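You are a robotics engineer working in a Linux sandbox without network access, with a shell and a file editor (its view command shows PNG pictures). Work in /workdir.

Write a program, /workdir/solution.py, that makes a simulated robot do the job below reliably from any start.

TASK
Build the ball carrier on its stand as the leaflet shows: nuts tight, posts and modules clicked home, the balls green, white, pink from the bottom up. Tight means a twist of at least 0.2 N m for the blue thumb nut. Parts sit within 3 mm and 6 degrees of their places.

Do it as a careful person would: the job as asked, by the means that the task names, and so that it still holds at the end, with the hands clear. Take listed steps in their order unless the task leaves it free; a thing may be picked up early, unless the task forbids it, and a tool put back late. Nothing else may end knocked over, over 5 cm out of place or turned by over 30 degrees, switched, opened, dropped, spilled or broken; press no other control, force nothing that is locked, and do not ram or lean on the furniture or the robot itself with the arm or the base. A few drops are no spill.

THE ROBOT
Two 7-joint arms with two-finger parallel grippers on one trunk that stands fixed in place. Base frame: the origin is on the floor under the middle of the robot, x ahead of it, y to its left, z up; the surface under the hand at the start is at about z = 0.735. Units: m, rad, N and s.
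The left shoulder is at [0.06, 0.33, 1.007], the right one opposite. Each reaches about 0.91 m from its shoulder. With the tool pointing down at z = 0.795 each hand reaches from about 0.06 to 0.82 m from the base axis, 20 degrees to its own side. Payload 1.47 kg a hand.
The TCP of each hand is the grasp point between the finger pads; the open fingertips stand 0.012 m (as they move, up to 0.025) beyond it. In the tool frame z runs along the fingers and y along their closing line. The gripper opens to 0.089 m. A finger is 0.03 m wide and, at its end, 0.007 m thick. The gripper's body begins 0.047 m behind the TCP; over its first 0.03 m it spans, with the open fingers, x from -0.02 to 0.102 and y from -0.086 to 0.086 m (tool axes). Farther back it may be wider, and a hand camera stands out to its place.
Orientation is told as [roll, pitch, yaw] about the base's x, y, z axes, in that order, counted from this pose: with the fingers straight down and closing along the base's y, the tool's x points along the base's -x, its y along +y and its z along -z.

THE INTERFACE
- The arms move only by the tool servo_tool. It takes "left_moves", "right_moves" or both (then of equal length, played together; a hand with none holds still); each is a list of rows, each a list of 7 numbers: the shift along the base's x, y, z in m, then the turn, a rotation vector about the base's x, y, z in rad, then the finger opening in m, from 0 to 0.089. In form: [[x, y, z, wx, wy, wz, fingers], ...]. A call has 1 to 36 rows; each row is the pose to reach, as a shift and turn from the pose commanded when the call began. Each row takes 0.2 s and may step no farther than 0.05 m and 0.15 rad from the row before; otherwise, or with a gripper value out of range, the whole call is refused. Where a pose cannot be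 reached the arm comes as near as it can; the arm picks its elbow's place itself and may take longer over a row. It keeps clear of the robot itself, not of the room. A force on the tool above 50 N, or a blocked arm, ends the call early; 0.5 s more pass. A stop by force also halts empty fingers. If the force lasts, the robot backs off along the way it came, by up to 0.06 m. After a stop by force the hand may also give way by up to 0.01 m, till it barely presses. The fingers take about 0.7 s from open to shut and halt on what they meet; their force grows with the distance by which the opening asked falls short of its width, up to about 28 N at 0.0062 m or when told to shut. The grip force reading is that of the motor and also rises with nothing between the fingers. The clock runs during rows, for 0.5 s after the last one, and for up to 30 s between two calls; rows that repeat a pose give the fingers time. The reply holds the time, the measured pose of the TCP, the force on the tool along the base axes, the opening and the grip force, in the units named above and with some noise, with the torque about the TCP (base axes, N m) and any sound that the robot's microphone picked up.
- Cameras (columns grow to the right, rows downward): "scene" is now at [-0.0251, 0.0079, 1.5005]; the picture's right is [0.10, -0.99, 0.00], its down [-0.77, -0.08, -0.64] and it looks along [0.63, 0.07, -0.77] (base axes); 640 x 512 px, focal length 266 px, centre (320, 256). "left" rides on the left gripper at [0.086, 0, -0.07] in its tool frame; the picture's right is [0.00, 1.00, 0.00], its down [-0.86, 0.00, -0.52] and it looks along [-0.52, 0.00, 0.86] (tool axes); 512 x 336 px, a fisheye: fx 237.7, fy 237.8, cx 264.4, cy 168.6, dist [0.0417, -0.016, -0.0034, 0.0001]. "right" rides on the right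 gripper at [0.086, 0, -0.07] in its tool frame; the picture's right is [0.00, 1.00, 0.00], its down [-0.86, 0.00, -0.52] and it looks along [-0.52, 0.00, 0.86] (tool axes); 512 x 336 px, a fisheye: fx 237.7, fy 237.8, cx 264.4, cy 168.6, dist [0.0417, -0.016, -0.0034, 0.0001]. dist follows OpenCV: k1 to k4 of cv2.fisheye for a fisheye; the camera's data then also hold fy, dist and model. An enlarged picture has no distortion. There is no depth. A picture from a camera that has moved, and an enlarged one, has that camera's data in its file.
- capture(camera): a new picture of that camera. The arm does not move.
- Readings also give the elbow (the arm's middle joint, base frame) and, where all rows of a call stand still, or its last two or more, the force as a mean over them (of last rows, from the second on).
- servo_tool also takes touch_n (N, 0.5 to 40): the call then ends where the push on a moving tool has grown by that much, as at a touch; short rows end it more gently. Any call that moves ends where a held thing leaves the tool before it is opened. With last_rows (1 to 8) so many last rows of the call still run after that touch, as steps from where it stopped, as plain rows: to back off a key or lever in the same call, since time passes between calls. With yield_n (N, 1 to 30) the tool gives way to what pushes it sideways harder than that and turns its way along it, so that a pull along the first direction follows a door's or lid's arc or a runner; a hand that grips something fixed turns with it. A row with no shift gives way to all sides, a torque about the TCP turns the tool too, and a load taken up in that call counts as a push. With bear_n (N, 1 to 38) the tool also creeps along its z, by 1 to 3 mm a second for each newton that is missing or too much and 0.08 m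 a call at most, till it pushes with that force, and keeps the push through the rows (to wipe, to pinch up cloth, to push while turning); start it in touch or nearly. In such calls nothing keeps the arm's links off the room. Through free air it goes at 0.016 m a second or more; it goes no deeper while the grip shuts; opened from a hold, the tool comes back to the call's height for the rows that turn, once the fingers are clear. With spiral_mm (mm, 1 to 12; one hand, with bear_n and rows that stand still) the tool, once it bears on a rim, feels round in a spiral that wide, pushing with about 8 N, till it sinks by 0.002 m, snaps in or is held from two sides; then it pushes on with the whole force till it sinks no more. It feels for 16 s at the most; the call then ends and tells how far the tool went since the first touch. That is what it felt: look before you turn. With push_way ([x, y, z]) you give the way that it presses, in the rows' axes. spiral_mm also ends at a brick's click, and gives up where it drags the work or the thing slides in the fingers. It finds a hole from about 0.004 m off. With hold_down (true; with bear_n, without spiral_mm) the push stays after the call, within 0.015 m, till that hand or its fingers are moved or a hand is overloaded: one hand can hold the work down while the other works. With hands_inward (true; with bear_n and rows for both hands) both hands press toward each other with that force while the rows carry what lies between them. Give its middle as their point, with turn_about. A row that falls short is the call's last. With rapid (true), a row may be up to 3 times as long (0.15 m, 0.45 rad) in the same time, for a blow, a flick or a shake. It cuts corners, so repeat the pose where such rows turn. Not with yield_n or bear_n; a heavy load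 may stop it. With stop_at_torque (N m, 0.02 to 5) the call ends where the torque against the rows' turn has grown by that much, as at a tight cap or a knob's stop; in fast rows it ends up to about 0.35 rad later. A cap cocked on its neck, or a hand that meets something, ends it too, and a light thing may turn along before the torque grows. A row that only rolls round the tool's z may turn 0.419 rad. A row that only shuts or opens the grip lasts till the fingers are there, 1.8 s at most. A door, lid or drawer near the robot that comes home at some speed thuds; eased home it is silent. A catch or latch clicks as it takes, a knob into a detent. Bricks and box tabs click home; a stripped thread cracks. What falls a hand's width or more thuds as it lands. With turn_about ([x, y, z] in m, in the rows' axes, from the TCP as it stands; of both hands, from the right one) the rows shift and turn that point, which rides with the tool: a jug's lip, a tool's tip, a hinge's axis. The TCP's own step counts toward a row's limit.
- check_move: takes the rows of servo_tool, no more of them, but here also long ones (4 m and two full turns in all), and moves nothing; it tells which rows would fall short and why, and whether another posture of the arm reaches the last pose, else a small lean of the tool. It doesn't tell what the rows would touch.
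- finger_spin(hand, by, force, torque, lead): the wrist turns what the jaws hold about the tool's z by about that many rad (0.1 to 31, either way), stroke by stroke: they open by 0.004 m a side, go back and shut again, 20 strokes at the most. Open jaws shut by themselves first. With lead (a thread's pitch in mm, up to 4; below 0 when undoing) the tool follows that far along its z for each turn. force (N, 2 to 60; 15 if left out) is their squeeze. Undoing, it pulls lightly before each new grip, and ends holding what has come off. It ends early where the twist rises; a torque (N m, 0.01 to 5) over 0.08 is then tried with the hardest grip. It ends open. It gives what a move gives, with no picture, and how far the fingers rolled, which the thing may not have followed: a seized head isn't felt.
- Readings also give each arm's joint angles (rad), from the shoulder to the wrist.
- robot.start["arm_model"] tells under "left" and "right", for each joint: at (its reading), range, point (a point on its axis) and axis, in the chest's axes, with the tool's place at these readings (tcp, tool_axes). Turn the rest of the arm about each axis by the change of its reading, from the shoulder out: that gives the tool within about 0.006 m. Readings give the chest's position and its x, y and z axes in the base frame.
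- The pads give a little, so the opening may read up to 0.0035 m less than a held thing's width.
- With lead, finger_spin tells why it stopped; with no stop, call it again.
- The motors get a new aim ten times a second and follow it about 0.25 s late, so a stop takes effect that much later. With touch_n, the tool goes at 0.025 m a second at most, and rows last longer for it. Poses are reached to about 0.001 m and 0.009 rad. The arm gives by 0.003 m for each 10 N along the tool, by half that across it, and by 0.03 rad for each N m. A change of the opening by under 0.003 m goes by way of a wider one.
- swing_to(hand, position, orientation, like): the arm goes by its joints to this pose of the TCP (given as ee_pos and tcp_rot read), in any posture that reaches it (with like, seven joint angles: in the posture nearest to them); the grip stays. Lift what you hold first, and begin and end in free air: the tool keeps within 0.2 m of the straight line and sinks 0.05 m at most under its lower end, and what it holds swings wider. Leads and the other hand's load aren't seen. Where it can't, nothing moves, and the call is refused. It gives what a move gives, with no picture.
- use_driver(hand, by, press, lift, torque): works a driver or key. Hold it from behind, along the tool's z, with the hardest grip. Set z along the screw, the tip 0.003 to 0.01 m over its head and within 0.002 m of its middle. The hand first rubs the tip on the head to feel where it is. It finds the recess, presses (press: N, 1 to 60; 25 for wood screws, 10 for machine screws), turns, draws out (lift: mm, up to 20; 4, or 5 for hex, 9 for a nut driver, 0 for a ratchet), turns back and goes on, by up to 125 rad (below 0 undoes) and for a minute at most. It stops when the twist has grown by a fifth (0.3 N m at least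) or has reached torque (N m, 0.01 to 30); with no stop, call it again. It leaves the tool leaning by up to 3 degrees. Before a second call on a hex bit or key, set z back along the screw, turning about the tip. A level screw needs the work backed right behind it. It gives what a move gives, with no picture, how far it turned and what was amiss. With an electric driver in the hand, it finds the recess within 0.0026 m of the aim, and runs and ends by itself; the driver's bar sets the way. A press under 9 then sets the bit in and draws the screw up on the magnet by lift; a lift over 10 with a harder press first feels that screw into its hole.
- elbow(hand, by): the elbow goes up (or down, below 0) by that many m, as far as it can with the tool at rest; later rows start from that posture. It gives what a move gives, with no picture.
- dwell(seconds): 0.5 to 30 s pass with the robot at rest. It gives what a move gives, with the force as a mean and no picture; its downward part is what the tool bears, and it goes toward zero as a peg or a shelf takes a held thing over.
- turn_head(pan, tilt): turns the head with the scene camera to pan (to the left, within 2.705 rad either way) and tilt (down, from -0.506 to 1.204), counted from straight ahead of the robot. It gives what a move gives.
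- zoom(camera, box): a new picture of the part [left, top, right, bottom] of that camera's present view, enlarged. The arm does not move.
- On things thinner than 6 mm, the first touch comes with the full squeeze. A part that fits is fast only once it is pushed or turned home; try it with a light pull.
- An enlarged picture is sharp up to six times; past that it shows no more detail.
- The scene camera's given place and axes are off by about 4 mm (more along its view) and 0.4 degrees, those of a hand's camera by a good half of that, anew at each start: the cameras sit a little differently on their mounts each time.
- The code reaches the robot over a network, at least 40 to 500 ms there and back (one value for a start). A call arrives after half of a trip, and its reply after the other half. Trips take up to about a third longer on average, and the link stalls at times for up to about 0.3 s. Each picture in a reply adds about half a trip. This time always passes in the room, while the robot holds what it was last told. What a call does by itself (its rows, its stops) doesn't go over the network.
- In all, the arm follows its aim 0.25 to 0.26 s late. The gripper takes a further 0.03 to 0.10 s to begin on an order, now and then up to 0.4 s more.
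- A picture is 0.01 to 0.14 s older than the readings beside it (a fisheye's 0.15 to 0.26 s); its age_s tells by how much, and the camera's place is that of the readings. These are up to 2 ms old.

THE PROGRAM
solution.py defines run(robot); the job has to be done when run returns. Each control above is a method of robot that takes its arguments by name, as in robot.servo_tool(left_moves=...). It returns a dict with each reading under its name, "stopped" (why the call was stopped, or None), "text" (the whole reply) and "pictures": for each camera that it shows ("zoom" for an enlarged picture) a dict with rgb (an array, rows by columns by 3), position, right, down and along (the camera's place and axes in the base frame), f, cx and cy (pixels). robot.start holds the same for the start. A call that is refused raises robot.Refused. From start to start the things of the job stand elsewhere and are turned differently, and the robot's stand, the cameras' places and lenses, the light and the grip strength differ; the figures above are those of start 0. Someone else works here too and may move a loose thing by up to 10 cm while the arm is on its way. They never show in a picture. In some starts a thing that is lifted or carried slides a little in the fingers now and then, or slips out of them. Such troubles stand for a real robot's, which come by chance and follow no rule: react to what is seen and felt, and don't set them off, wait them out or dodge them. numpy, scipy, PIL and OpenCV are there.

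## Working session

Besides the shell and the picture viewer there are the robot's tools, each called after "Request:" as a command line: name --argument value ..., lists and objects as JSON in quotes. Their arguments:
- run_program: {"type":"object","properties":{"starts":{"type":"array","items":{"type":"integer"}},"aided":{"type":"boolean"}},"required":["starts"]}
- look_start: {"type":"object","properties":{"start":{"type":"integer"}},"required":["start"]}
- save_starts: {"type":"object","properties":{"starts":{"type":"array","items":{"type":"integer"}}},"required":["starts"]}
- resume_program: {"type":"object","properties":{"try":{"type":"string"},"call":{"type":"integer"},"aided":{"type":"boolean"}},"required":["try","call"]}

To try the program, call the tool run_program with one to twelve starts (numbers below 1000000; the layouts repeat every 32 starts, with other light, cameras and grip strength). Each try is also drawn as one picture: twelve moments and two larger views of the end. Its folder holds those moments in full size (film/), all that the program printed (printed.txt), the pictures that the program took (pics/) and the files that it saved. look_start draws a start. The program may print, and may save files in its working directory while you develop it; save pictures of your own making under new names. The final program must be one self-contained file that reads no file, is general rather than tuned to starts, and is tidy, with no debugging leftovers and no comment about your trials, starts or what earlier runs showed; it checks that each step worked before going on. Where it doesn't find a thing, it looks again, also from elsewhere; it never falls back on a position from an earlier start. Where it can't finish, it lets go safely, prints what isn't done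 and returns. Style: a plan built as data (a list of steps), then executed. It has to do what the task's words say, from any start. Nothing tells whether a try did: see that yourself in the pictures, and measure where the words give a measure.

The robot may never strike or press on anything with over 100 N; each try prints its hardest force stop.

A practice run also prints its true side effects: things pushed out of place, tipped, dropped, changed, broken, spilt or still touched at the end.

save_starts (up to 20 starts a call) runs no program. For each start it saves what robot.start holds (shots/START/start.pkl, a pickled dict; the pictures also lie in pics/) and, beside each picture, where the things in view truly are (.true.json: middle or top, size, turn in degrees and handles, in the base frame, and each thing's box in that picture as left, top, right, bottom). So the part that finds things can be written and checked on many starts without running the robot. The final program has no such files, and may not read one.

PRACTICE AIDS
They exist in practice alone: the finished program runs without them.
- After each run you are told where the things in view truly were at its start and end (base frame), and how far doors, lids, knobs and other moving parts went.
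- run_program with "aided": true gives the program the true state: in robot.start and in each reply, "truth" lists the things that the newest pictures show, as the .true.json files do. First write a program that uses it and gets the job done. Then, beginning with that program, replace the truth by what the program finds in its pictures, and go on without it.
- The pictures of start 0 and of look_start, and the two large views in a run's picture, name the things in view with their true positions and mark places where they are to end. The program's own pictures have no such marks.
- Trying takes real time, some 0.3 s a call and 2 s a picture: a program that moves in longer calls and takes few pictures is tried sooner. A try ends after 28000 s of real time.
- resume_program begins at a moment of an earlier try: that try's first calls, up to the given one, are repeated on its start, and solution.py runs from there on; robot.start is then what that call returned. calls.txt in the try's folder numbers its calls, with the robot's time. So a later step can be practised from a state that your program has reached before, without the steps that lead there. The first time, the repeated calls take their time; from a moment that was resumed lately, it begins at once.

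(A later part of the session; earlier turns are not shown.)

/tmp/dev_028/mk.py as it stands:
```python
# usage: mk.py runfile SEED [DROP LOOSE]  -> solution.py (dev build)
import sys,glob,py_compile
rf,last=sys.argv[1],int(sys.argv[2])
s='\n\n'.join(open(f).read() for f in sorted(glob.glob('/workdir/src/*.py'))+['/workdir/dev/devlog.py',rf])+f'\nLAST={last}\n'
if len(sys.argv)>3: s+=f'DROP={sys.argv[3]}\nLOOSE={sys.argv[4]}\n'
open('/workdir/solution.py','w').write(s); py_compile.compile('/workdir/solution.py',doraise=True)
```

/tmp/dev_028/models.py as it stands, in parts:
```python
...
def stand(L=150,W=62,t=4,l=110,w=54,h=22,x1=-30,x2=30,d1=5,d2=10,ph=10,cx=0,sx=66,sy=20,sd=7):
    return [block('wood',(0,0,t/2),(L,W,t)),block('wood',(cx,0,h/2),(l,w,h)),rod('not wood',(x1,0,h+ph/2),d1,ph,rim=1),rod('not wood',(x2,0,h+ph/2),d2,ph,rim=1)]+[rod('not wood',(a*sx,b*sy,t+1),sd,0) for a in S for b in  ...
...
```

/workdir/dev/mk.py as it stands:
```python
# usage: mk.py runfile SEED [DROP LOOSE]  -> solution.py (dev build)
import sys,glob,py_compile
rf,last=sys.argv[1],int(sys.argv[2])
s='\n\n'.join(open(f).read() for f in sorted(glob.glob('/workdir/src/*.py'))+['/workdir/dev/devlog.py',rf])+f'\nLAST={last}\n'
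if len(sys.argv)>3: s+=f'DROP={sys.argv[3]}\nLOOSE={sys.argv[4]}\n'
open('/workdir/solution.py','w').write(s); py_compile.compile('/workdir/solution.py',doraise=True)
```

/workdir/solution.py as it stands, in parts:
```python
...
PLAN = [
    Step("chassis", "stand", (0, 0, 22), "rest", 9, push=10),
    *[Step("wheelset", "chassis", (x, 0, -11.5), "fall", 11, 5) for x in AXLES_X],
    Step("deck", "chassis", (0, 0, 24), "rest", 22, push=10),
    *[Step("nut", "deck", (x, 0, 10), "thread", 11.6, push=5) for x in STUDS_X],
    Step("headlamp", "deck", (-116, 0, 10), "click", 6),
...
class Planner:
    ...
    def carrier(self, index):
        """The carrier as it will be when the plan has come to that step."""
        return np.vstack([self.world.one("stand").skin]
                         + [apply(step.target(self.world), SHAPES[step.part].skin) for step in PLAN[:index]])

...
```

```bash
cd /workdir; cat src/80_handling.py
```

```text
# ---------------------------------------------------------------- handling

SQUEEZE = 0.02                                           # how far short of a part's width the jaws aim
KEPT = (MM, 0.5 * MM, 0.1 * MM, 0.003, 0.003, 0.01)      # how far off a held part may be, tool axes
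SLID = (3 * MM, 0.5 * MM, 3 * MM, 0.02, 0.1, 0.02)       # the same for one that has slid
STEADY = (3 * MM, 3 * MM, 1e-5, 1e-5, 1e-5, 0.01)        # how far off the carrier may be, base axes
SEATED = 3 * MM                                          # a part that stops no higher is down
ENGAGED = 8.6 * MM                                       # a nut that stops no higher has its stud in it
THREAD_PITCH = 1.25                                      # mm
TIGHT = 0.35                                             # N m, the twist that is asked for
TIGHT_ENOUGH = 0.24                                      # N m, where the fingers can give no more
# Where a part is offered, try after try: mm from its place along the tool's x and y.
PROBES = ((0, 0), (0, 0), (1.2, 0), (-1.2, 0), (0, 0), (0, 1), (0, -1), (0, 0), (2.4, 0), (-2.4, 0), (1, 1), (-1, -1))


@dataclass
class Hold:
    """A part in a hand."""
    arm: Arm
    thing: Thing
    pose: np.ndarray        # in the tool's frame
    width: float
    origin: np.ndarray      # where it stood, clear of what overhung it
    way_up: list            # the tool's poses that lift it from there; none once it is up

    @property
    def load(self):
        return self.thing.shape, self.pose

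    @property
    def frame(self):
        return self.arm.tool @ self.pose

    @property
    def gripped(self):
        return abs(self.arm.width - self.width) < 3 * MM

    def tool_for(self, frame):
        return frame @ inverse(self.pose)

    def aim_for(self, point):
        """The aim that brings the part's foot to a point without turning the tool."""
        arm = self.arm
        return moved(arm.aim, point - arm.aim[:3, 3] - arm.tool[:3, :3] @ self.pose[:3, 3])

    def height(self, place):
        """How far the part stands above a place."""
        return (apply(self.frame, self.thing.shape.middle) - apply(place, self.thing.shape.middle))[2]

    def check(self):
        if not self.gripped:
            raise Trouble(f"the {self.thing.name} has left the hand")


class Handler:
    """Takes parts, carries them and lets them go."""

    def __init__(self, link, world, mover, lookout):
        self.link, self.world, self.mover, self.lookout = link, world, mover, lookout
        self.hold = None

    def grip(self, move):
        """Look at a part from close by and close the jaws on it."""
        arm, thing = move.arm, move.thing
        arm.opening = move.opening
        self.mover.travel(arm, backed(thing.frame @ move.pick.tool, LOOK_BACK))
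        if not self.lookout.inspect(arm, thing):
            thing.state = "lost"
            raise Trouble(f"the {thing.name} is not where it was")
        tool = thing.frame @ move.pick.tool
        cloud = around(self.world.cloud(thing), thing.middle)
        shift = way_out(thing, cloud)[0]
        cost, opening = pick_cost(arm, thing, move.pick, cloud, shift)
        if cost > move.cost + 4 or length(turn_between(arm.tool, tool)) > 0.3:
            raise Trouble(f"the {thing.name} lies otherwise than was planned for")
        arm.opening = opening
        between = apply(inverse(tool), thing.skin)
        reach = tip_reach(opening) - between[np.abs(between[:, 0]) < 0.02, 2].min()
        start, before = backed(tool, LOOK_BACK), backed(tool, min(LOOK_BACK, reach + 8 * MM))
        if (arm.follow(glide(arm.aim, start, 0.02) + glide(start, before, 0.015), still=1)
                or arm.slide(tool, 0.005, still=1, touch_n=4)) and length(arm.tool[:3, 3] - tool[:3, 3]) > 2.5 * MM:
            raise Trouble(f"a finger met something on its way to the {thing.name}")
        arm.set_fingers(move.pick.width - SQUEEZE)
        log("closed", arm.width / MM, move.pick.width / MM, arm.reading("finger_force"), (arm.tool[:3, 3] - tool[:3, 3]) / MM, "elbow", (arm.reading("elbow") - arm.posture(arm.tool).elbow) / MM)
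        if not -4.5 * MM < arm.width - move.pick.width < 2 * MM:
            raise Trouble(f"the jaws did not close on the {thing.name}")
        in_hand, symmetry = inverse(arm.tool) @ thing.frame, move.pick.tool @ inverse(move.place.tool)
        in_hand[1, 3] = inverse(move.pick.tool)[1, 3]
        corners = [UP * SKIM, shift + UP * SKIM] * int(shift.any()) + [shift + UP * LIFT]
        way_up = resampled([arm.aim] + [moved(arm.aim, corner) for corner in corners], 0.008)
        self.hold = Hold(arm, thing, in_hand @ symmetry, arm.width, moved(thing.frame, shift) @ symmetry, way_up)
        thing.state = "held"
        return self.hold

    def carry(self, hold, tool):
        """Take a part somewhere, and see there how it sits in the hand."""
        arm = hold.arm
        way = self.mover.way(arm, [arm.aim, *hold.way_up][-1], tool, hold.load)
        if hold.way_up and hold.thing.examined:
            self.free(hold)
        way, hold.way_up = hold.way_up + way, []
        self.mover.lead(arm, way)
        self.review(hold)

    def free(self, hold):
        """Lift a fallen part gently, and let it be if it is caught on something."""
        arm, start = hold.arm, hold.arm.aim
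        if arm.follow(hold.way_up, touch_n=10) and hold.gripped:
            arm.shunned.append(start)
            arm.slide(start, 0.005, touch_n=4)
            self.let_go(hold, hold.frame, "lost")
            raise Trouble(f"the {hold.thing.name} is caught on something")
        hold.way_up = []
        hold.check()

    def review(self, hold):
        """See how a part sits in the hand."""
        arm, shape, others = hold.arm, hold.thing.shape, self.world.others()
        hold.check()
        if hold.thing.name in BALLS:
            return
        skin = apply(hold.frame, shape.skin)
        views = [arm.look(near(skin, arm.tool[:3, 3], 0.075), 16)]
        if hold.thing.name == "post":
            views.append(arm.look(skin[shape.skin[:, 2] < 0.075], 8))
        kept, share = fit(views, shape, hold.frame, KEPT, others, (2, 1.2, 1.2), arm.tool[:3, :3])
        slid, slid_share = fit(views, shape, hold.frame, SLID, others, (6, 4, 3, 2, 1.2, 1.2), arm.tool[:3, :3])
        log("review", hold.frame, "kept", share, kept, "slid", slid_share, slid, arm.width / MM)
        if max(share, slid_share) > 0.25:
            hold.pose = inverse(arm.tool) @ (kept if share > 0.6 * slid_share else slid)

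    def let_go(self, hold, frame, state):
        """Open the jaws as far as there is room for, and draw the hand back."""
        arm, cloud = hold.arm, around(self.world.cloud(), frame[:3, 3])
        hold.thing.frame, hold.thing.state, self.hold = frame, state, None
        openings = [min(hold.width + MM + spare, OPEN) for spare in (LET_GO, 0.012, 0.018)]
        roomy = [opening for opening in openings
                 if all(clearance(arm, backed(arm.aim, back), opening, cloud, enough=6 * MM) > 5 * MM for back in (0, 0.025, 0.05))]
        arm.set_fingers(max(arm.width, openings[0], *roomy))
        arm.slide(backed(arm.aim, LOOK_BACK), 0.012, still=1)

    def offer(self, hold, place, height, probe=(0, 0)):
        """Bring a part upright over a place, and down to that height. Gives the place as it is aimed at."""
        arm = hold.arm
        aimed = moved(place, arm.tool[:3, :2] @ np.multiply(probe, MM) * [1, 1, 0])
        level = max(height, hold.height(place))
        arm.slide(hold.tool_for(moved(aimed, UP * level)), 0.015, still=1)
        arm.slide(hold.aim_for(aimed[:3, 3] + UP * height), 0.005, still=1, touch_n=3)
        log("above", hold.frame, aimed)
        return aimed

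    def lower(self, hold, place, height, touch=3):
        """Go straight down till the part is at that height above a place, or touches. Gives its height."""
        arm = hold.arm
        drop = hold.height(place) - height
        arm.slide(moved(arm.aim, -UP * drop), max(drop / 35, 1.2 * MM), touch_n=touch)
        log("lowered", hold.height(place) / MM, hold.frame, arm.reading("contact_force"), arm.reading("moment"))
        hold.check()
        return hold.height(place)

    def lift_off(self, hold, place, height):
        """Draw a part straight up to that height above a place."""
        hold.arm.slide(moved(hold.arm.aim, UP * max(0, height - hold.height(place))), 0.005)

    def feel(self, hold, push):
        """Rub a part round in a small spiral on what it has met, till it sinks in."""
        hold.arm.follow([hold.arm.aim] * 6, bear_n=push, push_way=[0, 0, -1], spiral_mm=3)
        log("pressed", hold.frame, hold.arm.reading("contact_force"))
        hold.check()

    def put_down(self, hold, frame):
        """Set a part down on the bench or in its holder."""
        thing = hold.thing
        plugged = thing.name == "post" and tilt_of(frame) < 0.1
        for probe in PROBES if plugged else PROBES[:1]:
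            self.carry(hold, hold.tool_for(moved(frame, UP * LIFT)))
            self.offer(hold, frame, 13 * MM, probe)
            if self.lower(hold, frame, -0.025) > 2 * SEATED and plugged:
                self.feel(hold, 2)
                self.lower(hold, frame, -0.025)
            if hold.height(frame) < 2 * SEATED or not plugged:
                break
            self.lift_off(hold, frame, 0.02)
        unsure = thing.astray and not plugged or abs(hold.height(frame)) > 2 * SEATED
        thing.examined = False
        self.let_go(hold, frame, "lost" if unsure else "loose")

    def stations(self, hold, berth):
        """Poses from which a hand that holds a part may measure the base round its berth."""
        arm, cloud = hold.arm, around(self.world.cloud(), berth.frame[:3, 3])
        hover = hold.tool_for(moved(berth.frame, UP * berth.hover))
        long = hold.thing.shape.radius > 0.1
        shifts = [(0, -0.075), (0, 0.075)] if long else [(-0.04, 0), (-0.02, -0.045), (-0.02, 0.045)]

        def cost(tool):
            return strain(arm, [tool]) + crowding(clearance(arm, tool, arm.width, cloud, hold.load) - 0.012)

        beside = [min((moved(hover, hover[:3, :2] @ shift * [1, 1, 0] + UP * rise) for rise in (0, 0.015, 0.03)), key=cost)
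                  for shift in shifts]
        beside = sorted(beside, key=lambda tool: round(cost(tool), 0))
        beside = beside[:1] + [tool for tool in beside[1:] if cost(tool) < 20]
        return beside if long else [hover] + [tool for tool in beside if cost(tool) < 20]

    def sight(self, hold, base, berth):
        """Carry a part to its berth, and measure the base from there with the same hand."""
        views, best = [], (0, base.frame)
        for tool in self.stations(hold, berth):
            self.carry(hold, tool)
            view = hold.arm.look(near(base.skin, berth.frame[:3, 3], 0.085), 12)
            view.jaws.append((hold.thing.shape, hold.frame))
            views.append(view)
            others = self.world.others(base)
            frame, share = fit(views, base.shape, base.frame, STEADY, others, (4, 3, 2, 1.2, 1.2))
            if share < 0.68:
                shifted = fit(views, base.shape, locate(view, base.name, base.frame, 0.018, 0.08, others)[0], LYING, others)
                frame, share = shifted if shifted[1] > share + 0.12 else (frame, share)
            log("sight", base.name, share, frame, base.frame)
            best = max(best, (share + 0.06 * len(views), frame), key=lambda one: one[0])
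            if best[0] > 0.66:
                break
        if best[0] < 0.55:
            raise Trouble(f"the {base.name} could not be measured")
        change = best[1] @ inverse(base.frame)
        for thing in self.world.things:
            if thing is base or thing.state == base.state == "built":
                thing.frame = squared(change @ thing.frame)
        if len(views) > 1:
            self.carry(hold, hold.tool_for(moved(change @ berth.frame, UP * berth.hover)))

    def mount(self, hold, step):
        """Bring a held part to its place on the carrier and join it there."""
        arm, entry = hold.arm, step.entry * MM
        for attempt, probe in enumerate(PROBES):
            self.sight(hold, self.world.one(step.base), step.berth(self.world))
            place = step.target(self.world)
            if step.joint == "thread" and tilt_of(POINTING_DOWN @ hold.pose[:3, :3]) > 0.06:
                raise Trouble(f"the {step.part} sits askew in the hand")
            self.offer(hold, place, entry + 4 * MM, probe)
            if getattr(self, step.joint)(hold, step, place, attempt):
                return
            sagged = hold.height(place) - entry
            if 1.5 * MM < sagged < 8 * MM:
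                hold.pose = inverse(arm.tool) @ moved(hold.frame, -UP * sagged)
            self.lift_off(hold, place, entry + 14 * MM)
        raise Trouble(f"the {step.part} did not go home")

    def leave(self, hold, step):
        """Let go of a part that is joined. One that has neither snapped nor come tight must be seen at its place."""
        log("seated", hold.frame, step.target(self.world))
        hold.thing.step = step
        self.let_go(hold, step.target(self.world), "built")
        if not step.fastened and not self.lookout.confirm(hold.arm, hold.thing, step):
            hold.thing.state = "lost"
            raise Trouble(f"the {step.part} is not at its place")

    def rest(self, hold, step, place, attempt):
        """Lower a part till it lies on the one below, feeling its way onto the pegs."""
        if self.lower(hold, place, -3 * MM) > SEATED:
            self.feel(hold, step.push)
        return hold.height(place) < 1.5 * SEATED

    def fall(self, hold, step, place, attempt):
        """Lower a part as far as the hand can go with it."""
        goal = step.release * MM
        limit = (step.entry - 1) * MM if step.part == "wheelset" else goal + SEATED
        if self.lower(hold, place, goal) > limit and attempt % 2 and step.part != "wheelset":
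            self.feel(hold, step.push)
            self.lower(hold, place, min(goal, hold.height(place)))
        return hold.height(place) < limit

    def click(self, hold, step, place, attempt):
        """Push a part down, each time harder, till it is heard to snap."""
        clicks, entered = self.link.clicks, (step.entry - 2) * MM
        if self.lower(hold, place, -4 * MM) > entered and self.link.clicks <= clicks and attempt % 2:
            self.feel(hold, step.push)
        for force in (7, 12):
            if self.link.clicks <= clicks and hold.height(place) < entered:
                self.lower(hold, place, -1.3 * force * MM, force)
        if self.link.clicks <= clicks and hold.height(place) < -4 * SEATED:
            raise Trouble(f"the {step.part} has turned in the hand")
        return self.link.clicks > clicks

    def thread(self, hold, step, place, attempt):
        """Set a nut on its stud and spin it down."""
        if self.lower(hold, place, 0) > ENGAGED:
            self.feel(hold, step.push)
            self.lift_off(hold, hold.frame, 2 * MM)
            if self.lower(hold, place, 0) > ENGAGED:
                return False
        self.review(hold)
        if hold.height(place) > ENGAGED + MM or tilt_of(hold.frame) > 0.08:
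            return False
        self.tighten(hold, place)
        return True

    def tighten(self, hold, place):
        """Spin a nut that has its stud in it till it is tight."""
        arm = hold.arm
        for _ in range(8):
            text = self.link.call("finger_spin", hand=arm.side, by=13, force=15, torque=TIGHT, lead=THREAD_PITCH)["text"]
            arm.aim, arm.opening = arm.tool, arm.width
            log("spun", hold.height(place) / MM, hold.frame, arm.reading("contact_force"), arm.width / MM)
            stalled = [float(torque) for torque in re.findall(r"at about (\d+\.\d+) N m", text)]
            if "rose to the torque" in text or max(stalled, default=0) >= TIGHT_ENOUGH:
                if hold.height(place) < 1.5 * SEATED:
                    return
                break
            if arm.width < hold.width:
                break
            centre = [*place[:2, 3], arm.aim[2, 3] + max(0, -hold.height(place))]
            arm.slide(pose(centre, rotation=tool_axes(yaw_and_lean(arm.aim)[0])), still=1)
        self.let_go(hold, hold.frame, "lost")
        raise Trouble("the nut did not come tight")

    def drag(self, touch):
        """Draw a part along with the closed fingertips on its top, for as long as they stay up there."""
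        arm, thing = touch.arm, touch.thing
        arm.set_fingers(0)
        self.mover.travel(arm, moved(touch.tool, UP * 0.02))
        thing.state = "lost"
        if arm.slide(moved(touch.tool, -UP * 8 * MM), 1.2 * MM, touch_n=3):
            start = arm.aim
            for station in glide(start, moved(start, touch.shift), 0.02):
                if arm.slide(station, 0.004, bear_n=5, push_way=[0, 0, -1]) or arm.tool[2, 3] < start[2, 3] - 4 * MM:
                    break
            thing.frame = moved(thing.frame, (arm.tool - start)[:3, 3] * [1, 1, 0])
            log("dragged", touch.shift / MM, (arm.tool[:3, 3] - start[:3, 3]) / MM, arm.reading("contact_force"))
        arm.slide(moved(arm.aim, UP * LIFT), 0.005)

    def press(self, touch):
        """Push on a part with the closed fingertips, each time harder, till it is heard to snap."""
        arm, thing, tool = touch.arm, touch.thing, touch.tool
        clicks, above = self.link.clicks, moved(tool, UP * 0.02)
        arm.set_fingers(0)
        self.mover.travel(arm, above)
        for force in (3, 7, 12):
            met = arm.slide(moved(tool, -UP * (4 + 0.6 * force) * MM), 1.2 * MM, touch_n=force)
            log("press", thing.name, force, (arm.tool[:3, 3] - tool[:3, 3]) / MM)
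            if self.link.clicks > clicks:
                break
        if not met and self.link.clicks <= clicks:
            thing.state = "lost"
        arm.slide(above, 0.005)

    def recover(self):
        """After a trouble: put back what is held, and get the hands clear."""
        hold = self.hold
        if hold and hold.way_up:
            self.let_go(hold, hold.thing.frame, "loose")
        elif hold and hold.gripped:
            self.lift_off(hold, hold.frame, LIFT)
            self.put_down(hold, hold.origin)
        elif hold:
            hold.thing.frame, hold.thing.state, self.hold = hold.frame, "lost", None
        for arm in self.mover.arms:
            if not arm.parked:
                arm.set_fingers(max(arm.opening, arm.width + LET_GO))
                arm.slide(raised(arm, backed(arm.aim, 0.04), 0), 0.012)

    def abandon(self):
        """Lower a part that could not be put back till it touches something, and leave it there."""
        hold = self.hold
        if hold:
            drop = lowest(hold.thing.shape, hold.frame) + 2 * MM
            hold.arm.slide(moved(hold.arm.aim, -UP * drop), 0.005, touch_n=3)
            self.let_go(hold, hold.frame, "lost")
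```

```bash
cd /workdir; cat src/85_choosing.py; cat dev/r1.py; cat dev/devlog.py
```

```text
# ---------------------------------------------------------------- choosing

EASY = 2.0          # a move that costs less leaves room for error
AWKWARD = 4.5       # a move that costs more is worth some preparation
HOPELESS = 40       # a part that costs more to take is not tried
RIGHTING = 20       # what it adds to a move's cost to turn a part up
FINGER_ROOM = {"nut": 8 * MM}       # how far above the bench a small part that was turned over may be let go
ROOM = 0.045        # the clear bench that a part is best set down with, on every side
ROLLING = ("wheelset", "post", *BALLS)      # these are kept well away from the bench's edge


def tips(frame):
    """By how many quarter turns a pose has fallen over."""
    return int(np.digitize(tilt_of(frame), (0.5, 2)))


def rests_after(name, frame):
    """The ways to rest that are a quarter turn nearer to upright than a pose."""
    return [rest for rest in RESTS.get(name, [UPRIGHT]) if tips(resting(name, rest)) == tips(frame) - 1]


def tops_of(thing):
    """Points on which a fingertip can rest on a part: the one nearest to its middle, and others all over it."""
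    skin = thing.skin
    heights = np.array([skin[close, 2].max() for close in cKDTree(skin[:, :2]).query_ball_point(skin[:, :2], 0.017)])
    tops = skin[skin[:, 2] > heights - 1.5 * MM]
    points = [tops[length(tops - thing.middle).argmin()]]
    for _ in range(5):
        points.append(tops[length(tops[:, None] - points).min(1).argmax()])
    return [near(tops, point, 0.012).mean(0) for point in points]


class Planner:
    """Decides which hand moves which part where."""

    def __init__(self, world, arms):
        self.world, self.arms = world, arms
        self.passed = {}            # where each part lay when it was found to be out of the way
        self.cleared = Counter()    # how often each part has been set aside for each step

    def carrier(self, index):
        """The carrier as it will be when the plan has come to that step."""
        return np.vstack([self.world.one("stand").skin]
                         + [apply(step.target(self.world), SHAPES[step.part].skin) for step in PLAN[:index]])

    def cloud_at(self, index, *left_out):
        """All that will stand on the bench when the plan has come to that step."""
        return np.vstack([self.carrier(index)] + [
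            thing.skin for thing in self.world.standing(*left_out)
            if thing.state == "fixed" or thing.state == "loose" and turn_of(thing.name) >= index])

    def fetch(self, step, without=None, bound=np.inf):
        """The cheapest way to bring a part straight to the carrier; the nearer part if two are alike."""
        best, berth = None, step.berth(self.world)
        for thing in sorted(self.world.named(step.part, "loose"), key=lambda thing: length(thing.middle - berth.frame[:3, 3])):
            if thing is not without:
                picker = Picker(self.arms, thing, self.world.cloud(thing, without))
                best = picker.best(berth, best.cost - 0.5 if best else bound) or best
        return best

    def endangered(self, step):
        """Loose parts that will be hard to take once the carrier has grown, and whether each lies in its very way."""
        for thing in self.world.things:
            if thing.state != "loose" or thing.name == "post" or turn_of(thing.name) <= PLAN.index(step):
                continue
            if length(self.passed.get(thing, UP) - thing.middle) < 5 * MM:
                continue
            index = turn_of(thing.name)
            gap = thing.shape.gap(thing.frame, self.carrier(index)[len(SHAPES["stand"].skin):], 0.13)
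            if gap < 8 * MM:
                yield thing, True
                continue
            if gap < 0.13 and not (later := Picker(self.arms, thing, self.cloud_at(index, thing))).best(bound=EASY):
                now = Picker(self.arms, thing, self.world.cloud(thing)).best()
                if now and not later.best(bound=now.cost + 1):
                    yield thing, False
            self.passed[thing] = thing.middle

    def scene_of(self, step, without=None):
        """A step's part at its place, and those of its kind that are still loose."""
        return np.vstack([apply(step.target(self.world), SHAPES[step.part].skin)]
                         + [thing.skin for thing in self.world.named(step.part, "loose") if thing is not without])

    def neighbours(self, step):
        """The loose parts that lie close to a step's part or to its place, the nearest first."""
        tree = cKDTree(self.scene_of(step)[:, :2])
        distances = {thing: tree.query(thing.skin[:, :2])[0].min()
                     for thing in self.world.things if thing.state == "loose" and thing.name != "post"}
        return [thing for thing in sorted(distances, key=distances.get) if distances[thing] < 0.095]

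    def preparations(self, step, cost):
        """Parts that are worth setting aside before a step of that cost, each with what that may cost."""
        neighbours = self.neighbours(step)
        for thing in neighbours:
            if self.fetch(step, thing, min(cost - 2.5, 2 * AWKWARD)):
                yield thing, max(cost, 3 * AWKWARD)
        for thing in neighbours:
            if thing.name == step.part:
                yield thing, 1.3 * cost - 3.4
        for thing in neighbours:
            if thing.name != step.part and cost > 4 * AWKWARD:
                yield thing, cost

    def clear_spots(self, thing, step, view, cloud, rest):
        """Poses for a part that rests in that way on bare bench and well away from the work, the roomiest first."""
        stand = self.world.one("stand").frame
        grid = level_grid(stand[:3, 3] + [-0.1, 0.03, 0], (0.17, 0.44), 0.02).reshape(-1, 3)
        wider = level_grid(stand[:3, 3] + [-0.1, 0.03, 0], (0.25, 0.52), 0.01)
        beyond = wider[~view.over_bench(wider) & view.shows(wider)]
        tree = cKDTree(np.vstack([cloud, beyond])[:, :2])
        brink = np.maximum(0, 0.13 - cKDTree(beyond[:, :2]).query(grid[:, :2])[0]) * (thing.name in ROLLING)
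        work = cKDTree(np.vstack([self.carrier(len(PLAN)), self.scene_of(step, thing)])[:, :2])
        lying = resting(thing.name, rest)
        folds = folds_of(thing.name, lying)
        rim = contour(*apply(lying, thing.shape.hull).max(0)[:2], 0.01, 0.012)[0]
        spots = []
        for yaw in np.arange(0, 2 * np.pi / folds, np.pi / 2) if folds else [0.0]:
            points = grid[:, None] + np.vstack([rim, rim / 2]) @ turn(UP * yaw).T
            bare = view.sample(np.full(len(grid), "bench"), points, 1).mean(1)
            vacated = thing.shape.distances(apply(inverse(thing.frame), points)).min(-1) < 0.02
            bare += vacated.mean(1)
            room = np.minimum(tree.query(points[..., :2])[0], 0.6 * work.query(points[..., :2])[0]).min(1)
            reach = np.max([length(grid[:, :2] - arm.shoulder[:2]) for arm in self.arms], 0)
            merit = np.minimum(room, ROOM) - 0.1 * np.maximum(reach - 0.58, 0) - 0.02 * length(grid - thing.middle)
            merit -= 0.2 * brink * (1 - 0.6 * np.sin(yaw) * (thing.name == "wheelset"))
            spots += [(merit[k], pose(grid[k], yaw)) for k in np.flatnonzero((bare > 0.85) & (room > 0.012))]
        chosen = []
        for _, frame in sorted(spots, key=lambda spot: -spot[0]):
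            if all(length(frame[:3, 3] - other[:3, 3]) > 0.05 or yaw_of(frame) != yaw_of(other) for other in chosen):
                chosen.append(frame)
                yield frame @ lying

    def onward(self, thing, frame, bound):
        """The cheapest move that would take a part on from a pose: to the carrier or, if it lies, toward upright."""
        index, best = turn_of(thing.name), None
        picker = Picker(self.arms, replace(thing, frame=frame), self.cloud_at(index, thing))
        bound = min(bound, 3 * AWKWARD + RIGHTING * (tips(frame) > 0))
        if not tips(frame) or thing.name == "post":
            return picker.best(PLAN[index].berth(self.world), bound)
        foot = [*picker.thing.middle[:2], TABLE_Z + FINGER_ROOM.get(thing.name, 0)]
        for rest, yaw in product(rests_after(thing.name, frame), np.arange(4) * np.pi / 2):
            best = picker.best(Berth(pose(foot, yaw) @ resting(thing.name, rest)), best.cost - 2 if best else bound) or best
        return best

    def aside(self, thing, step, view, bound=np.inf, rest=UPRIGHT):
        """The cheapest move to a clear spot from which a hand can later take the part on, and that spot."""
        picker = Picker(self.arms, thing, self.world.cloud(thing))
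        easiest = picker.best(bound=min(bound, HOPELESS))
        if not easiest:
            return None, None
        left = tips(resting(thing.name, rest))
        tipped = tips(thing.frame) > left
        least, short = easiest.cost + RIGHTING * tipped, FINGER_ROOM.get(thing.name, 0) * tipped
        if thing.name == "post" and rest == UPRIGHT:
            spots = [frame for frame in self.world.sockets()
                     if all(length(post.frame[:3, 3] - frame[:3, 3]) > 0.01 for post in self.world.named("post"))]
        else:
            spots = islice(self.clear_spots(thing, step, view, picker.cloud, rest), 40)
        best = None, None
        for count, frame in enumerate(spots):
            move = picker.best(Berth(moved(frame, UP * short)), min(bound, 2 * least + 2 * AWKWARD))
            onward = move and self.onward(thing, frame, bound - move.cost)
            if onward:
                best, bound = (move, frame), move.cost + onward.cost
            if best[0] and bound < least + RIGHTING * (left > 0) + 0.5 + 0.3 * count:
                break
        return best

    def clear_away(self, thing, step, view, bound=np.inf, rest=UPRIGHT):
        """The same as aside, unless the part would stay as it is or has been moved twice for this step."""
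        move, spot = self.aside(thing, step, view, bound, rest) if self.cleared[step, thing] < 2 else (None, None)
        if not move or length(apply(spot, thing.shape.hull) - apply(thing.frame, thing.shape.hull)).max() < 0.015:
            return None, None
        self.passed[thing] = apply(spot, thing.shape.middle)
        return move, spot

    def touching(self, thing, point, shift=np.zeros(3), bound=4 * AWKWARD):
        """The cheapest way under a bound to set the closed fingertips on a point of a part and draw it along."""
        best, cloud = None, around(self.world.cloud(thing), point + shift / 2)
        for lean, yaw, arm in product((0, 15, -15, 30, -30), range(0, 360, 30), self.arms):
            axes = tool_axes(np.radians(yaw)) @ turn([0, np.radians(lean), 0])
            corner = -np.sign(round(axes[2, 0], 2)) * FINGER_HALF * MM * shift.any()
            tool = pose(point - axes @ [corner, 0, tip_reach(0)], rotation=axes)
            ends = [tool, moved(tool, shift)]
            cost = slant_cost(tool) + strain(arm, ends + [moved(end, UP * 0.02) for end in ends])
            if cost < bound:
                cost += 4 * crowding(min(clearance(arm, at, 0, cloud) for at in [tool] + glide(*ends, 0.015)))
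            if cost < bound:
                cost += max(headroom_cost(arm, end, 0, cloud) for end in ends)
                best, bound = (Touch(arm, thing, tool, shift, cost), cost) if cost < bound else (best, bound)
        return best

    def slides(self, thing, view, later):
        """The level shifts that a part can slide along to get more room from a cloud, the best first.

        A chassis on edge is pulled over onto its foot if there is room for that, or else only lengthwise.
        """
        shape, cloud, found = thing.shape, self.world.cloud(thing), []
        least, present = min(0, shape.gap(thing.frame, cloud, ROOM)) - MM, shape.gap(thing.frame, later, ROOM)
        footprint = apply(thing.frame, shape.hull[None]) * [1, 1, 0] + UP * TABLE_Z
        on_edge = thing.name == "chassis" and tips(thing.frame) == 1

        def free(shift, cloud=cloud):
            return (shape.gap(moved(thing.frame, shift), cloud, 0) >= least
                    and view.over_bench(footprint + shift + 0.02 * unit(shift)).all())

        pull = -0.035 * unit(thing.frame[:3, 2] * [1, 1, 0])
        firm = self.world.cloud(*(other for other in self.world.things if other.state == "loose"))
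        if on_edge and all(free(part * pull, firm) for part in (0.5, 1, 1.5)):
            return [pull]
        for yaw in yaw_of(thing.frame) + np.arange(0, 16, 8 if on_edge else 1) * np.pi / 8:
            for shift in takewhile(free, np.arange(1, 17)[:, None] * 0.012 * turn(UP * yaw)[:, 0]):
                if (room := shape.gap(moved(thing.frame, shift), later, ROOM)) > present + 2 * MM:
                    found.append((room - 0.1 * length(shift), shift))
        chosen = []
        for _, shift in sorted(found, key=lambda one: -one[0]):
            if all(length(shift - other) > 0.015 + 0.2 * length(shift) for other in chosen):
                chosen.append(shift)
        return chosen[:12]

    def dragging(self, thing, step, view):
        """The best way to draw a part out into the open, unless it has been moved often for this step; or None."""
        if self.cleared[step, thing] >= 4 or thing.name in BALLS:
            return None
        best, bound, later, points = None, np.inf, self.cloud_at(turn_of(thing.name), thing), tops_of(thing)
        for rank, shift in enumerate(self.slides(thing, view, later)):
            pick = Picker(self.arms, replace(thing, frame=moved(thing.frame, shift)), later).best(bound=min(bound, HOPELESS))
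            for point in points:
                cost = (pick.cost if pick else 2 * HOPELESS - 100 * length(shift)) + 0.3 * rank + 30 * length(point - points[0])
                touch = cost < bound and self.touching(thing, point, shift, min(bound - cost, 4 * AWKWARD))
                if touch:
                    best, bound = touch, cost + touch.cost
        return best

    def rescue(self, thing, step, view):
        """The move that takes a fallen part back toward upright, and the spot where it ends."""
        if thing.name == step.part and (tilt_of(thing.frame) < 0.3 or thing.name == "post"):
            picker = Picker(self.arms, thing, self.world.cloud(thing))
            direct = picker.best(step.berth(self.world), AWKWARD + 1.2 * RIGHTING * tips(thing.frame))
            if direct:
                return direct, None
        for rest in dict.fromkeys([UPRIGHT, *rests_after(thing.name, thing.frame)]):
            move, spot = self.aside(thing, step, view, rest=rest)
            if move:
                return move, spot
        same = max(RESTS.get(thing.name, [UPRIGHT]), key=lambda rest: resting(thing.name, rest)[2, :3] @ thing.frame[2, :3])
        return self.clear_away(thing, step, view, rest=same)

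    def next_move(self, step, view):
        """The next move or drag toward a step, with the spot on the bench where a move ends, if it ends on one."""
        for thing in self.world.things:
            if thing.state == "loose" and thing.astray:
                move, spot = self.rescue(thing, step, view)
                if move := move or self.dragging(thing, step, view):
                    return move, spot
        for thing, blocking in self.endangered(step):
            move, spot = self.clear_away(thing, step, view)
            if move := move or blocking and self.dragging(thing, step, view):
                return move, spot
        direct = self.fetch(step)
        if direct and (direct.cost < AWKWARD or step.part == "post"):
            return direct, None
        for thing, bound in self.preparations(step, direct.cost if direct else np.inf):
            move, spot = self.clear_away(thing, step, view, bound)
            if move:
                return move, spot
        for thing in self.world.named(step.part, "loose"):
            if move := direct or self.dragging(thing, step, view):
                return move, None
        raise Trouble(f"no hand can bring the {step.part}")
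import random
STOP=99; DROP=0.0; LOOSE=0.0
_H={'row':None,'rng':None,'b':None}
_grip=Handler.grip
def _grip2(self,move):
    hold=_grip(self,move)
    _H['row']=_H['rng'].randint(3,34) if _H['rng'].random()<DROP*(0.5 if 'ball' in hold.thing.name else 1) else None
    return hold
Handler.grip=_grip2
_lead=Mover.lead
def _lead2(self,arm,way):
    k,hold=_H['row'],_H['b'].handler.hold
    if hold and k is not None:
        _H['row']=None; k=min(k,len(way)-2); rows=[]
        for i,t in enumerate(way[:k+2]):
            rows.append([*map(float,t[:3,3]-arm.aim[:3,3]),*map(float,turn_between(arm.aim,t)),arm.opening if i<k else min(OPEN,arm.width+0.012)])
        if max(length(np.array(r[3:6])) for r in rows)<2.8:
            log('DROP',hold.thing.name,k,way[k]@hold.pose); print('test drop',hold.thing.name,end='; ')
            self.link.call('servo_tool',**{arm.side+'_moves':rows}); arm.aim=arm.tool; arm.opening=rows[-1][-1]
            raise Trouble('test drop')
    _lead(self,arm,way)
Mover.lead=_lead2
_click=Handler.click
def _click2(self,hold,step,place,attempt):
    if attempt==0 and _H['rng'].random()<LOOSE:
        c=self.link.clicks
        if self.lower(hold,place,2.5*MM)<3.4*MM and self.link.clicks==c: log('LOOSE',hold.thing.name); print('test loose',hold.thing.name,end='; '); return True
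        if self.link.clicks>c: return True
    return _click(self,hold,step,place,attempt)
Handler.click=_click2
def run(robot):
    b=_H['b']=Builder(robot); i=-1; _H['rng']=random.Random(float(robot.start['left_ee_pos'][0])+LAST)
    skipped=[]; un=b.unfinished; b.unfinished=lambda:[s for s in un() if s not in skipped]
    try:
        b.persist(b.lookout.survey)
        for _ in range(40):
            if not b.unfinished() or PLAN.index(b.unfinished()[0])>=STOP: break
            i=PLAN.index(b.unfinished()[0])
            log('=== STEP',i,PLAN[i].part,'real',round(time.time()-_L['t0']))
            pickle.dump([(t.name,t.frame,t.state) for t in b.world.things],open('world%02d.pkl'%i,'wb'))
            try: b.persist(b.advance,PLAN[i])
            except Trouble as e:
                pickle.dump([(t.name,t.frame,t.state,t.examined) for t in b.world.things],open('fail%02d.pkl'%i,'wb'))
                if i not in (1,2,4,5,6,7,9,16,17,18) or len(skipped)>1: raise
                print('skipped',i,e); b.handler.recover(); skipped.append(PLAN[i])
                b.world.things[:]=[t for t in b.world.things if t.state!='lost']
        print('all done')
    except Trouble as e: print('stopped at',i,e)
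    except Exception:
        import traceback; log(traceback.format_exc()); print('CRASH at',i,traceback.format_exc()[-200:])
    try: b.withdraw(); b.lookout.overview()
    except Exception as e: print('end',repr(e))
    print('calls',_L['n'],'real',round(time.time()-_L['t0']),'clicks',b.link.clicks,'unheard',b.unheard)
import pickle, time, base64, zlib
def _fmt(v):
    if isinstance(v,np.ndarray) and v.shape==(4,4):
        rv=np.degrees(turn_between(pose(yaw=yaw_of(v)),v))
        return '[%.1f %.1f %.1f y%.1f%s]'%(*(v[:3,3]-[0,0,TABLE_Z])*1e3,np.degrees(yaw_of(v)),' t%.1f,%.1f'%tuple(rv[:2]) if length(rv)>0.05 else '')
    if isinstance(v,np.ndarray): return '('+' '.join('%.2f'%x for x in v.ravel())+')'
    if isinstance(v,float): return '%.2f'%v
    return str(v)
_L={'n':0,'t':0,'f':None,'t0':time.time()}
def log(*a):
    if _L['f'] is None: _L['f']=open('log.txt','w')
    _L['f'].write('%d t%.0f '%(_L['n'],_L['t'])+' '.join(map(_fmt,a))+'\n'); _L['f'].flush()
_call=Link.call
def _logged(self,control,**k):
    _L['n']+=1
    r=_call(self,control,**k)
    _L['t']=r.get('clock',_L['t'])
    keep=[l for l in r['text'].split('\n') if l.strip() and not l.startswith(('left_','right_','chest','head','clock','left joints','right joints'))]
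    if keep and control not in ('zoom','capture'): log('   >',control,' / '.join(keep).replace('the force on the tool changed by as much as was asked','TOUCH').split('; the commanded pose')[0][:300], *[l for l in keep if 'ound' in l or 'hear' in l])
    if control not in ('zoom','capture'):
        if 'g' not in _L: _L['g']=open('arms.txt','w')
        _L['g'].write('%d %s %s\n'%(_L['n'],control,' '.join('%s %s %s q %s e %s w %s'%(h[0],r[h+'_ee_pos'],r[h+'_tcp_rot'],r[h+'_joint angles'],r[h+'_elbow'],r[h+'_gripper_width']) for h in ('left','right') if h+'_moves' in k or k.get('hand')==h))); _L['g'].flush()
    if 'truth' in r: _L['truth']=r['truth']
    return r
Link.call=_logged
def keep(views,name,point,world):
    _L['k']=_L.get('k',0)+1
    pickle.dump(dict(name=name,point=point,world=[(t.name,t.frame,t.state) for t in world.things],views=[dict(picture=v.picture,mount=inverse(v.given)@v.frame,bench=v.bench,tool=v.jaws[0][1]) for v in views]),open('exam%03d.pkl'%_L['k'],'wb'))
    return 'exam%03d'%_L['k']
def odd(e):
    import traceback
    if isinstance(e,Trouble): return ''
    print('ODD',repr(e)[:80],end='; '); return 'ODD '+traceback.format_exc()
```

```bash
sleep 120; cat /tmp/t8.out | tail -50 | cut -c1-200; echo; cat /tmp/t21.out | tail -50 | cut -c1-200
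```

```text
4 <wheelset l0/0.0 to 502,-148> <deck l0/0.0 to 502,131> wheels:l0/1.8 <motor r10/0.9 to 422,-142> <pink ball l-10/1.0 to 482,-48> <receiver l-40/22.5 to 422,31> post:l10/2.1 post:l-20/4.2 post:r-20/4

6 headlamp failed 0/12 37s worst 7s 
8 battery failed 0/12 47s worst 10s 
19 cross failed 1/12 40s worst 12s 7:(-150,-13 y-95 X522)(180, 0, 0)
```

```bash
cd /workdir; python dev/mk.py dev/r1.py 10 0 0; echo "STOP=2" >> solution.py; sleep 100; cat /tmp/t8.out | cut -c1-260
```

```text
4 <wheelset l0/0.0 to 502,-148> <deck l0/0.0 to 502,131> wheels:l0/1.8 <motor r10/0.9 to 422,-142> <pink ball l-10/1.0 to 482,-48> <receiver l-40/22.5 to 422,31> post:l10/2.1 post:l-20/4.2 post:r-20/4.3 post:r10/1.5 <white ball r28/4.7 to 462,51> [whit 12s] 63
15 <wheelset l0/0.0 to 452,-161> <battery l0/0.2 to 592,-101> wheels:l0/1.7 <nut l20/3.1 to 512,18> receiv:r-10/2.5 post:r-30/8.4 [post 18s] post:r20/5.2 post:r-20/4.4 post:r10/2.1 <green ball r0/0.0 to 512,-21> <white ball r0/0.0 to 512,-21> <pink ball r19/2.
```

Request:
run_program --starts '[97]'

```text
start 97: the program ran to its end; ended at 221 s after 97 calls; force stops 0; side effects: none; picture: runs/030_start97/film.png
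truly, at the start (base frame, m): cart chassis middle [0.537, 0.335, 0.758], turned -90.0 degrees; wheelset middle [0.833, 0.584, 0.763], turned -94.0 degrees; wheelset middle [0.679, 0.329, 0.763], turned 70.0 degrees; cart deck middle [0.506, 0.011, 0.743], turned -85.0 degrees; teal rack frame middle [0.432, 0.309, 0.74], turned -98.0 degrees; purple rack frame middle [0.411, 0.409, 0.74], turned -97.0 degrees; green cargo ball middle [0.7, -0.22, 0.761], turned -28.0 degrees; white cargo ball middle [0.722, 0.224, 0.761], turned 31.0 degrees; pink cargo ball middle [0.74, -0.108, 0.761], turned -151.0 degrees; rack cross middle [0.502, 0.538, 0.747], turned -160.0 degrees; blue thumb nut middle [0.403, 0.498, 0.742], turned -117.0 degrees; blue thumb nut middle [0.708, 0.137, 0.742], turned -118.0 degrees; drive motor middle [0.419, -0.196, 0.752], turned 131.0 degrees; battery block middle [0.4, 0.055, 0.75], turned 77.0 degrees; receiver block middle [0.518, -0.171, 0.746], turned -160.0 degrees; headlamp middle [0.552, -0.244, 0.75], turned 67.0 degrees
truly, at the end (base frame, m): cart chassis middle [0.623, 0.216, 0.78], turned -90.0 degrees; wheelset middle [0.833, 0.584, 0.763], turned -94.0 degrees; wheelset middle [0.622, 0.321, 0.773], turned 90.0 degrees; cart deck middle [0.506, 0.011, 0.743], turned -85.0 degrees; teal rack frame middle [0.432, 0.309, 0.74], turned -98.0 degrees; purple rack frame middle [0.411, 0.409, 0.74], turned -97.0 degrees; green cargo ball middle [0.7, -0.22, 0.761], turned -28.0 degrees; white cargo ball middle [0.722, 0.224, 0.761], turned 31.0 degrees; pink cargo ball middle [0.74, -0.108, 0.761], turned -151.0 degrees; rack cross middle [0.502, 0.538, 0.747], turned -160.0 degrees; blue thumb nut middle [0.403, 0.498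, 0.742], turned -117.0 degrees; blue thumb nut middle [0.708, 0.137, 0.742], turned -118.0 degrees; drive motor middle [0.419, -0.196, 0.752], turned 131.0 degrees; battery block middle [0.4, 0.055, 0.75], turned 77.0 degrees; receiver block middle [0.518, -0.171, 0.746], turned -160.0 degrees; headlamp middle [0.552, -0.244, 0.75], turned 67.0 degrees
all done
calls 97 real 171 clicks 0 unheard 0
```

```bash
cd /workdir; cat /tmp/t8.out | cut -c1-400
```

```text
4 <wheelset l0/0.0 to 502,-148> <deck l0/0.0 to 502,131> wheels:l0/1.8 <motor r10/0.9 to 422,-142> <pink ball l-10/1.0 to 482,-48> <receiver l-40/22.5 to 422,31> post:l10/2.1 post:l-20/4.2 post:r-20/4.3 post:r10/1.5 <white ball r28/4.7 to 462,51> [whit 12s] 63s
15 <wheelset l0/0.0 to 452,-161> <battery l0/0.2 to 592,-101> wheels:l0/1.7 <nut l20/3.1 to 512,18> receiv:r-10/2.5 post:r-30/8.4 [post 18s] post:r20/5.2 post:r-20/4.4 post:r10/2.1 <green ball r0/0.0 to 512,-21> <white ball r0/0.0 to 512,-21> <pink ball r19/2.2 to 512,-21> 86s
```

```bash
cd /workdir; python - <<'E'
p='src/10_geometry.py'; s=open(p).read()
doc='''"""Builds the ball carrier on its stand.

PLAN lists the leaflet's steps. The head's camera finds the parts by matching their shapes; the hands'
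cameras measure each part again before it is gripped, in the grip, and against the carrier. A step counts
as done once its part has snapped, has come tight or is seen at its place. Parts that are in the way are
set aside first, and parts that have been moved or have fallen are looked for and picked up again.
"""
'''
if not s.startswith('"""'): open(p,'w').write(doc+s)
p='dev/r1.py'; s=open(p).read()
s=s.replace("DROP*(0.5 if 'ball' in hold.thing.name else 1)","DROP*(0.3 if 'ball' in hold.thing.name or hold.thing.name in ('wheelset','chassis','deck') else 4 if hold.thing.name=='post' else 1)")
open(p,'w').write(s)
E
cp -r src /tmp/src_031pre; python dev/mk.py dev/r1.py 11 0.04 0.03; head -12 solution.py
```

```text
"""Builds the ball carrier on its stand.

PLAN lists the leaflet's steps. The head's camera finds the parts by matching their shapes; the hands'
cameras measure each part again before it is gripped, in the grip, and against the carrier. A step counts
as done once its part has snapped, has come tight or is seen at its place. Parts that are in the way are
set aside first, and parts that have been moved or have fallen are looked for and picked up again.
"""
import re
from collections import Counter
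from dataclasses import dataclass, replace
from functools import cached_property, lru_cache, partial, reduce
from heapq import heappop, heappush
```

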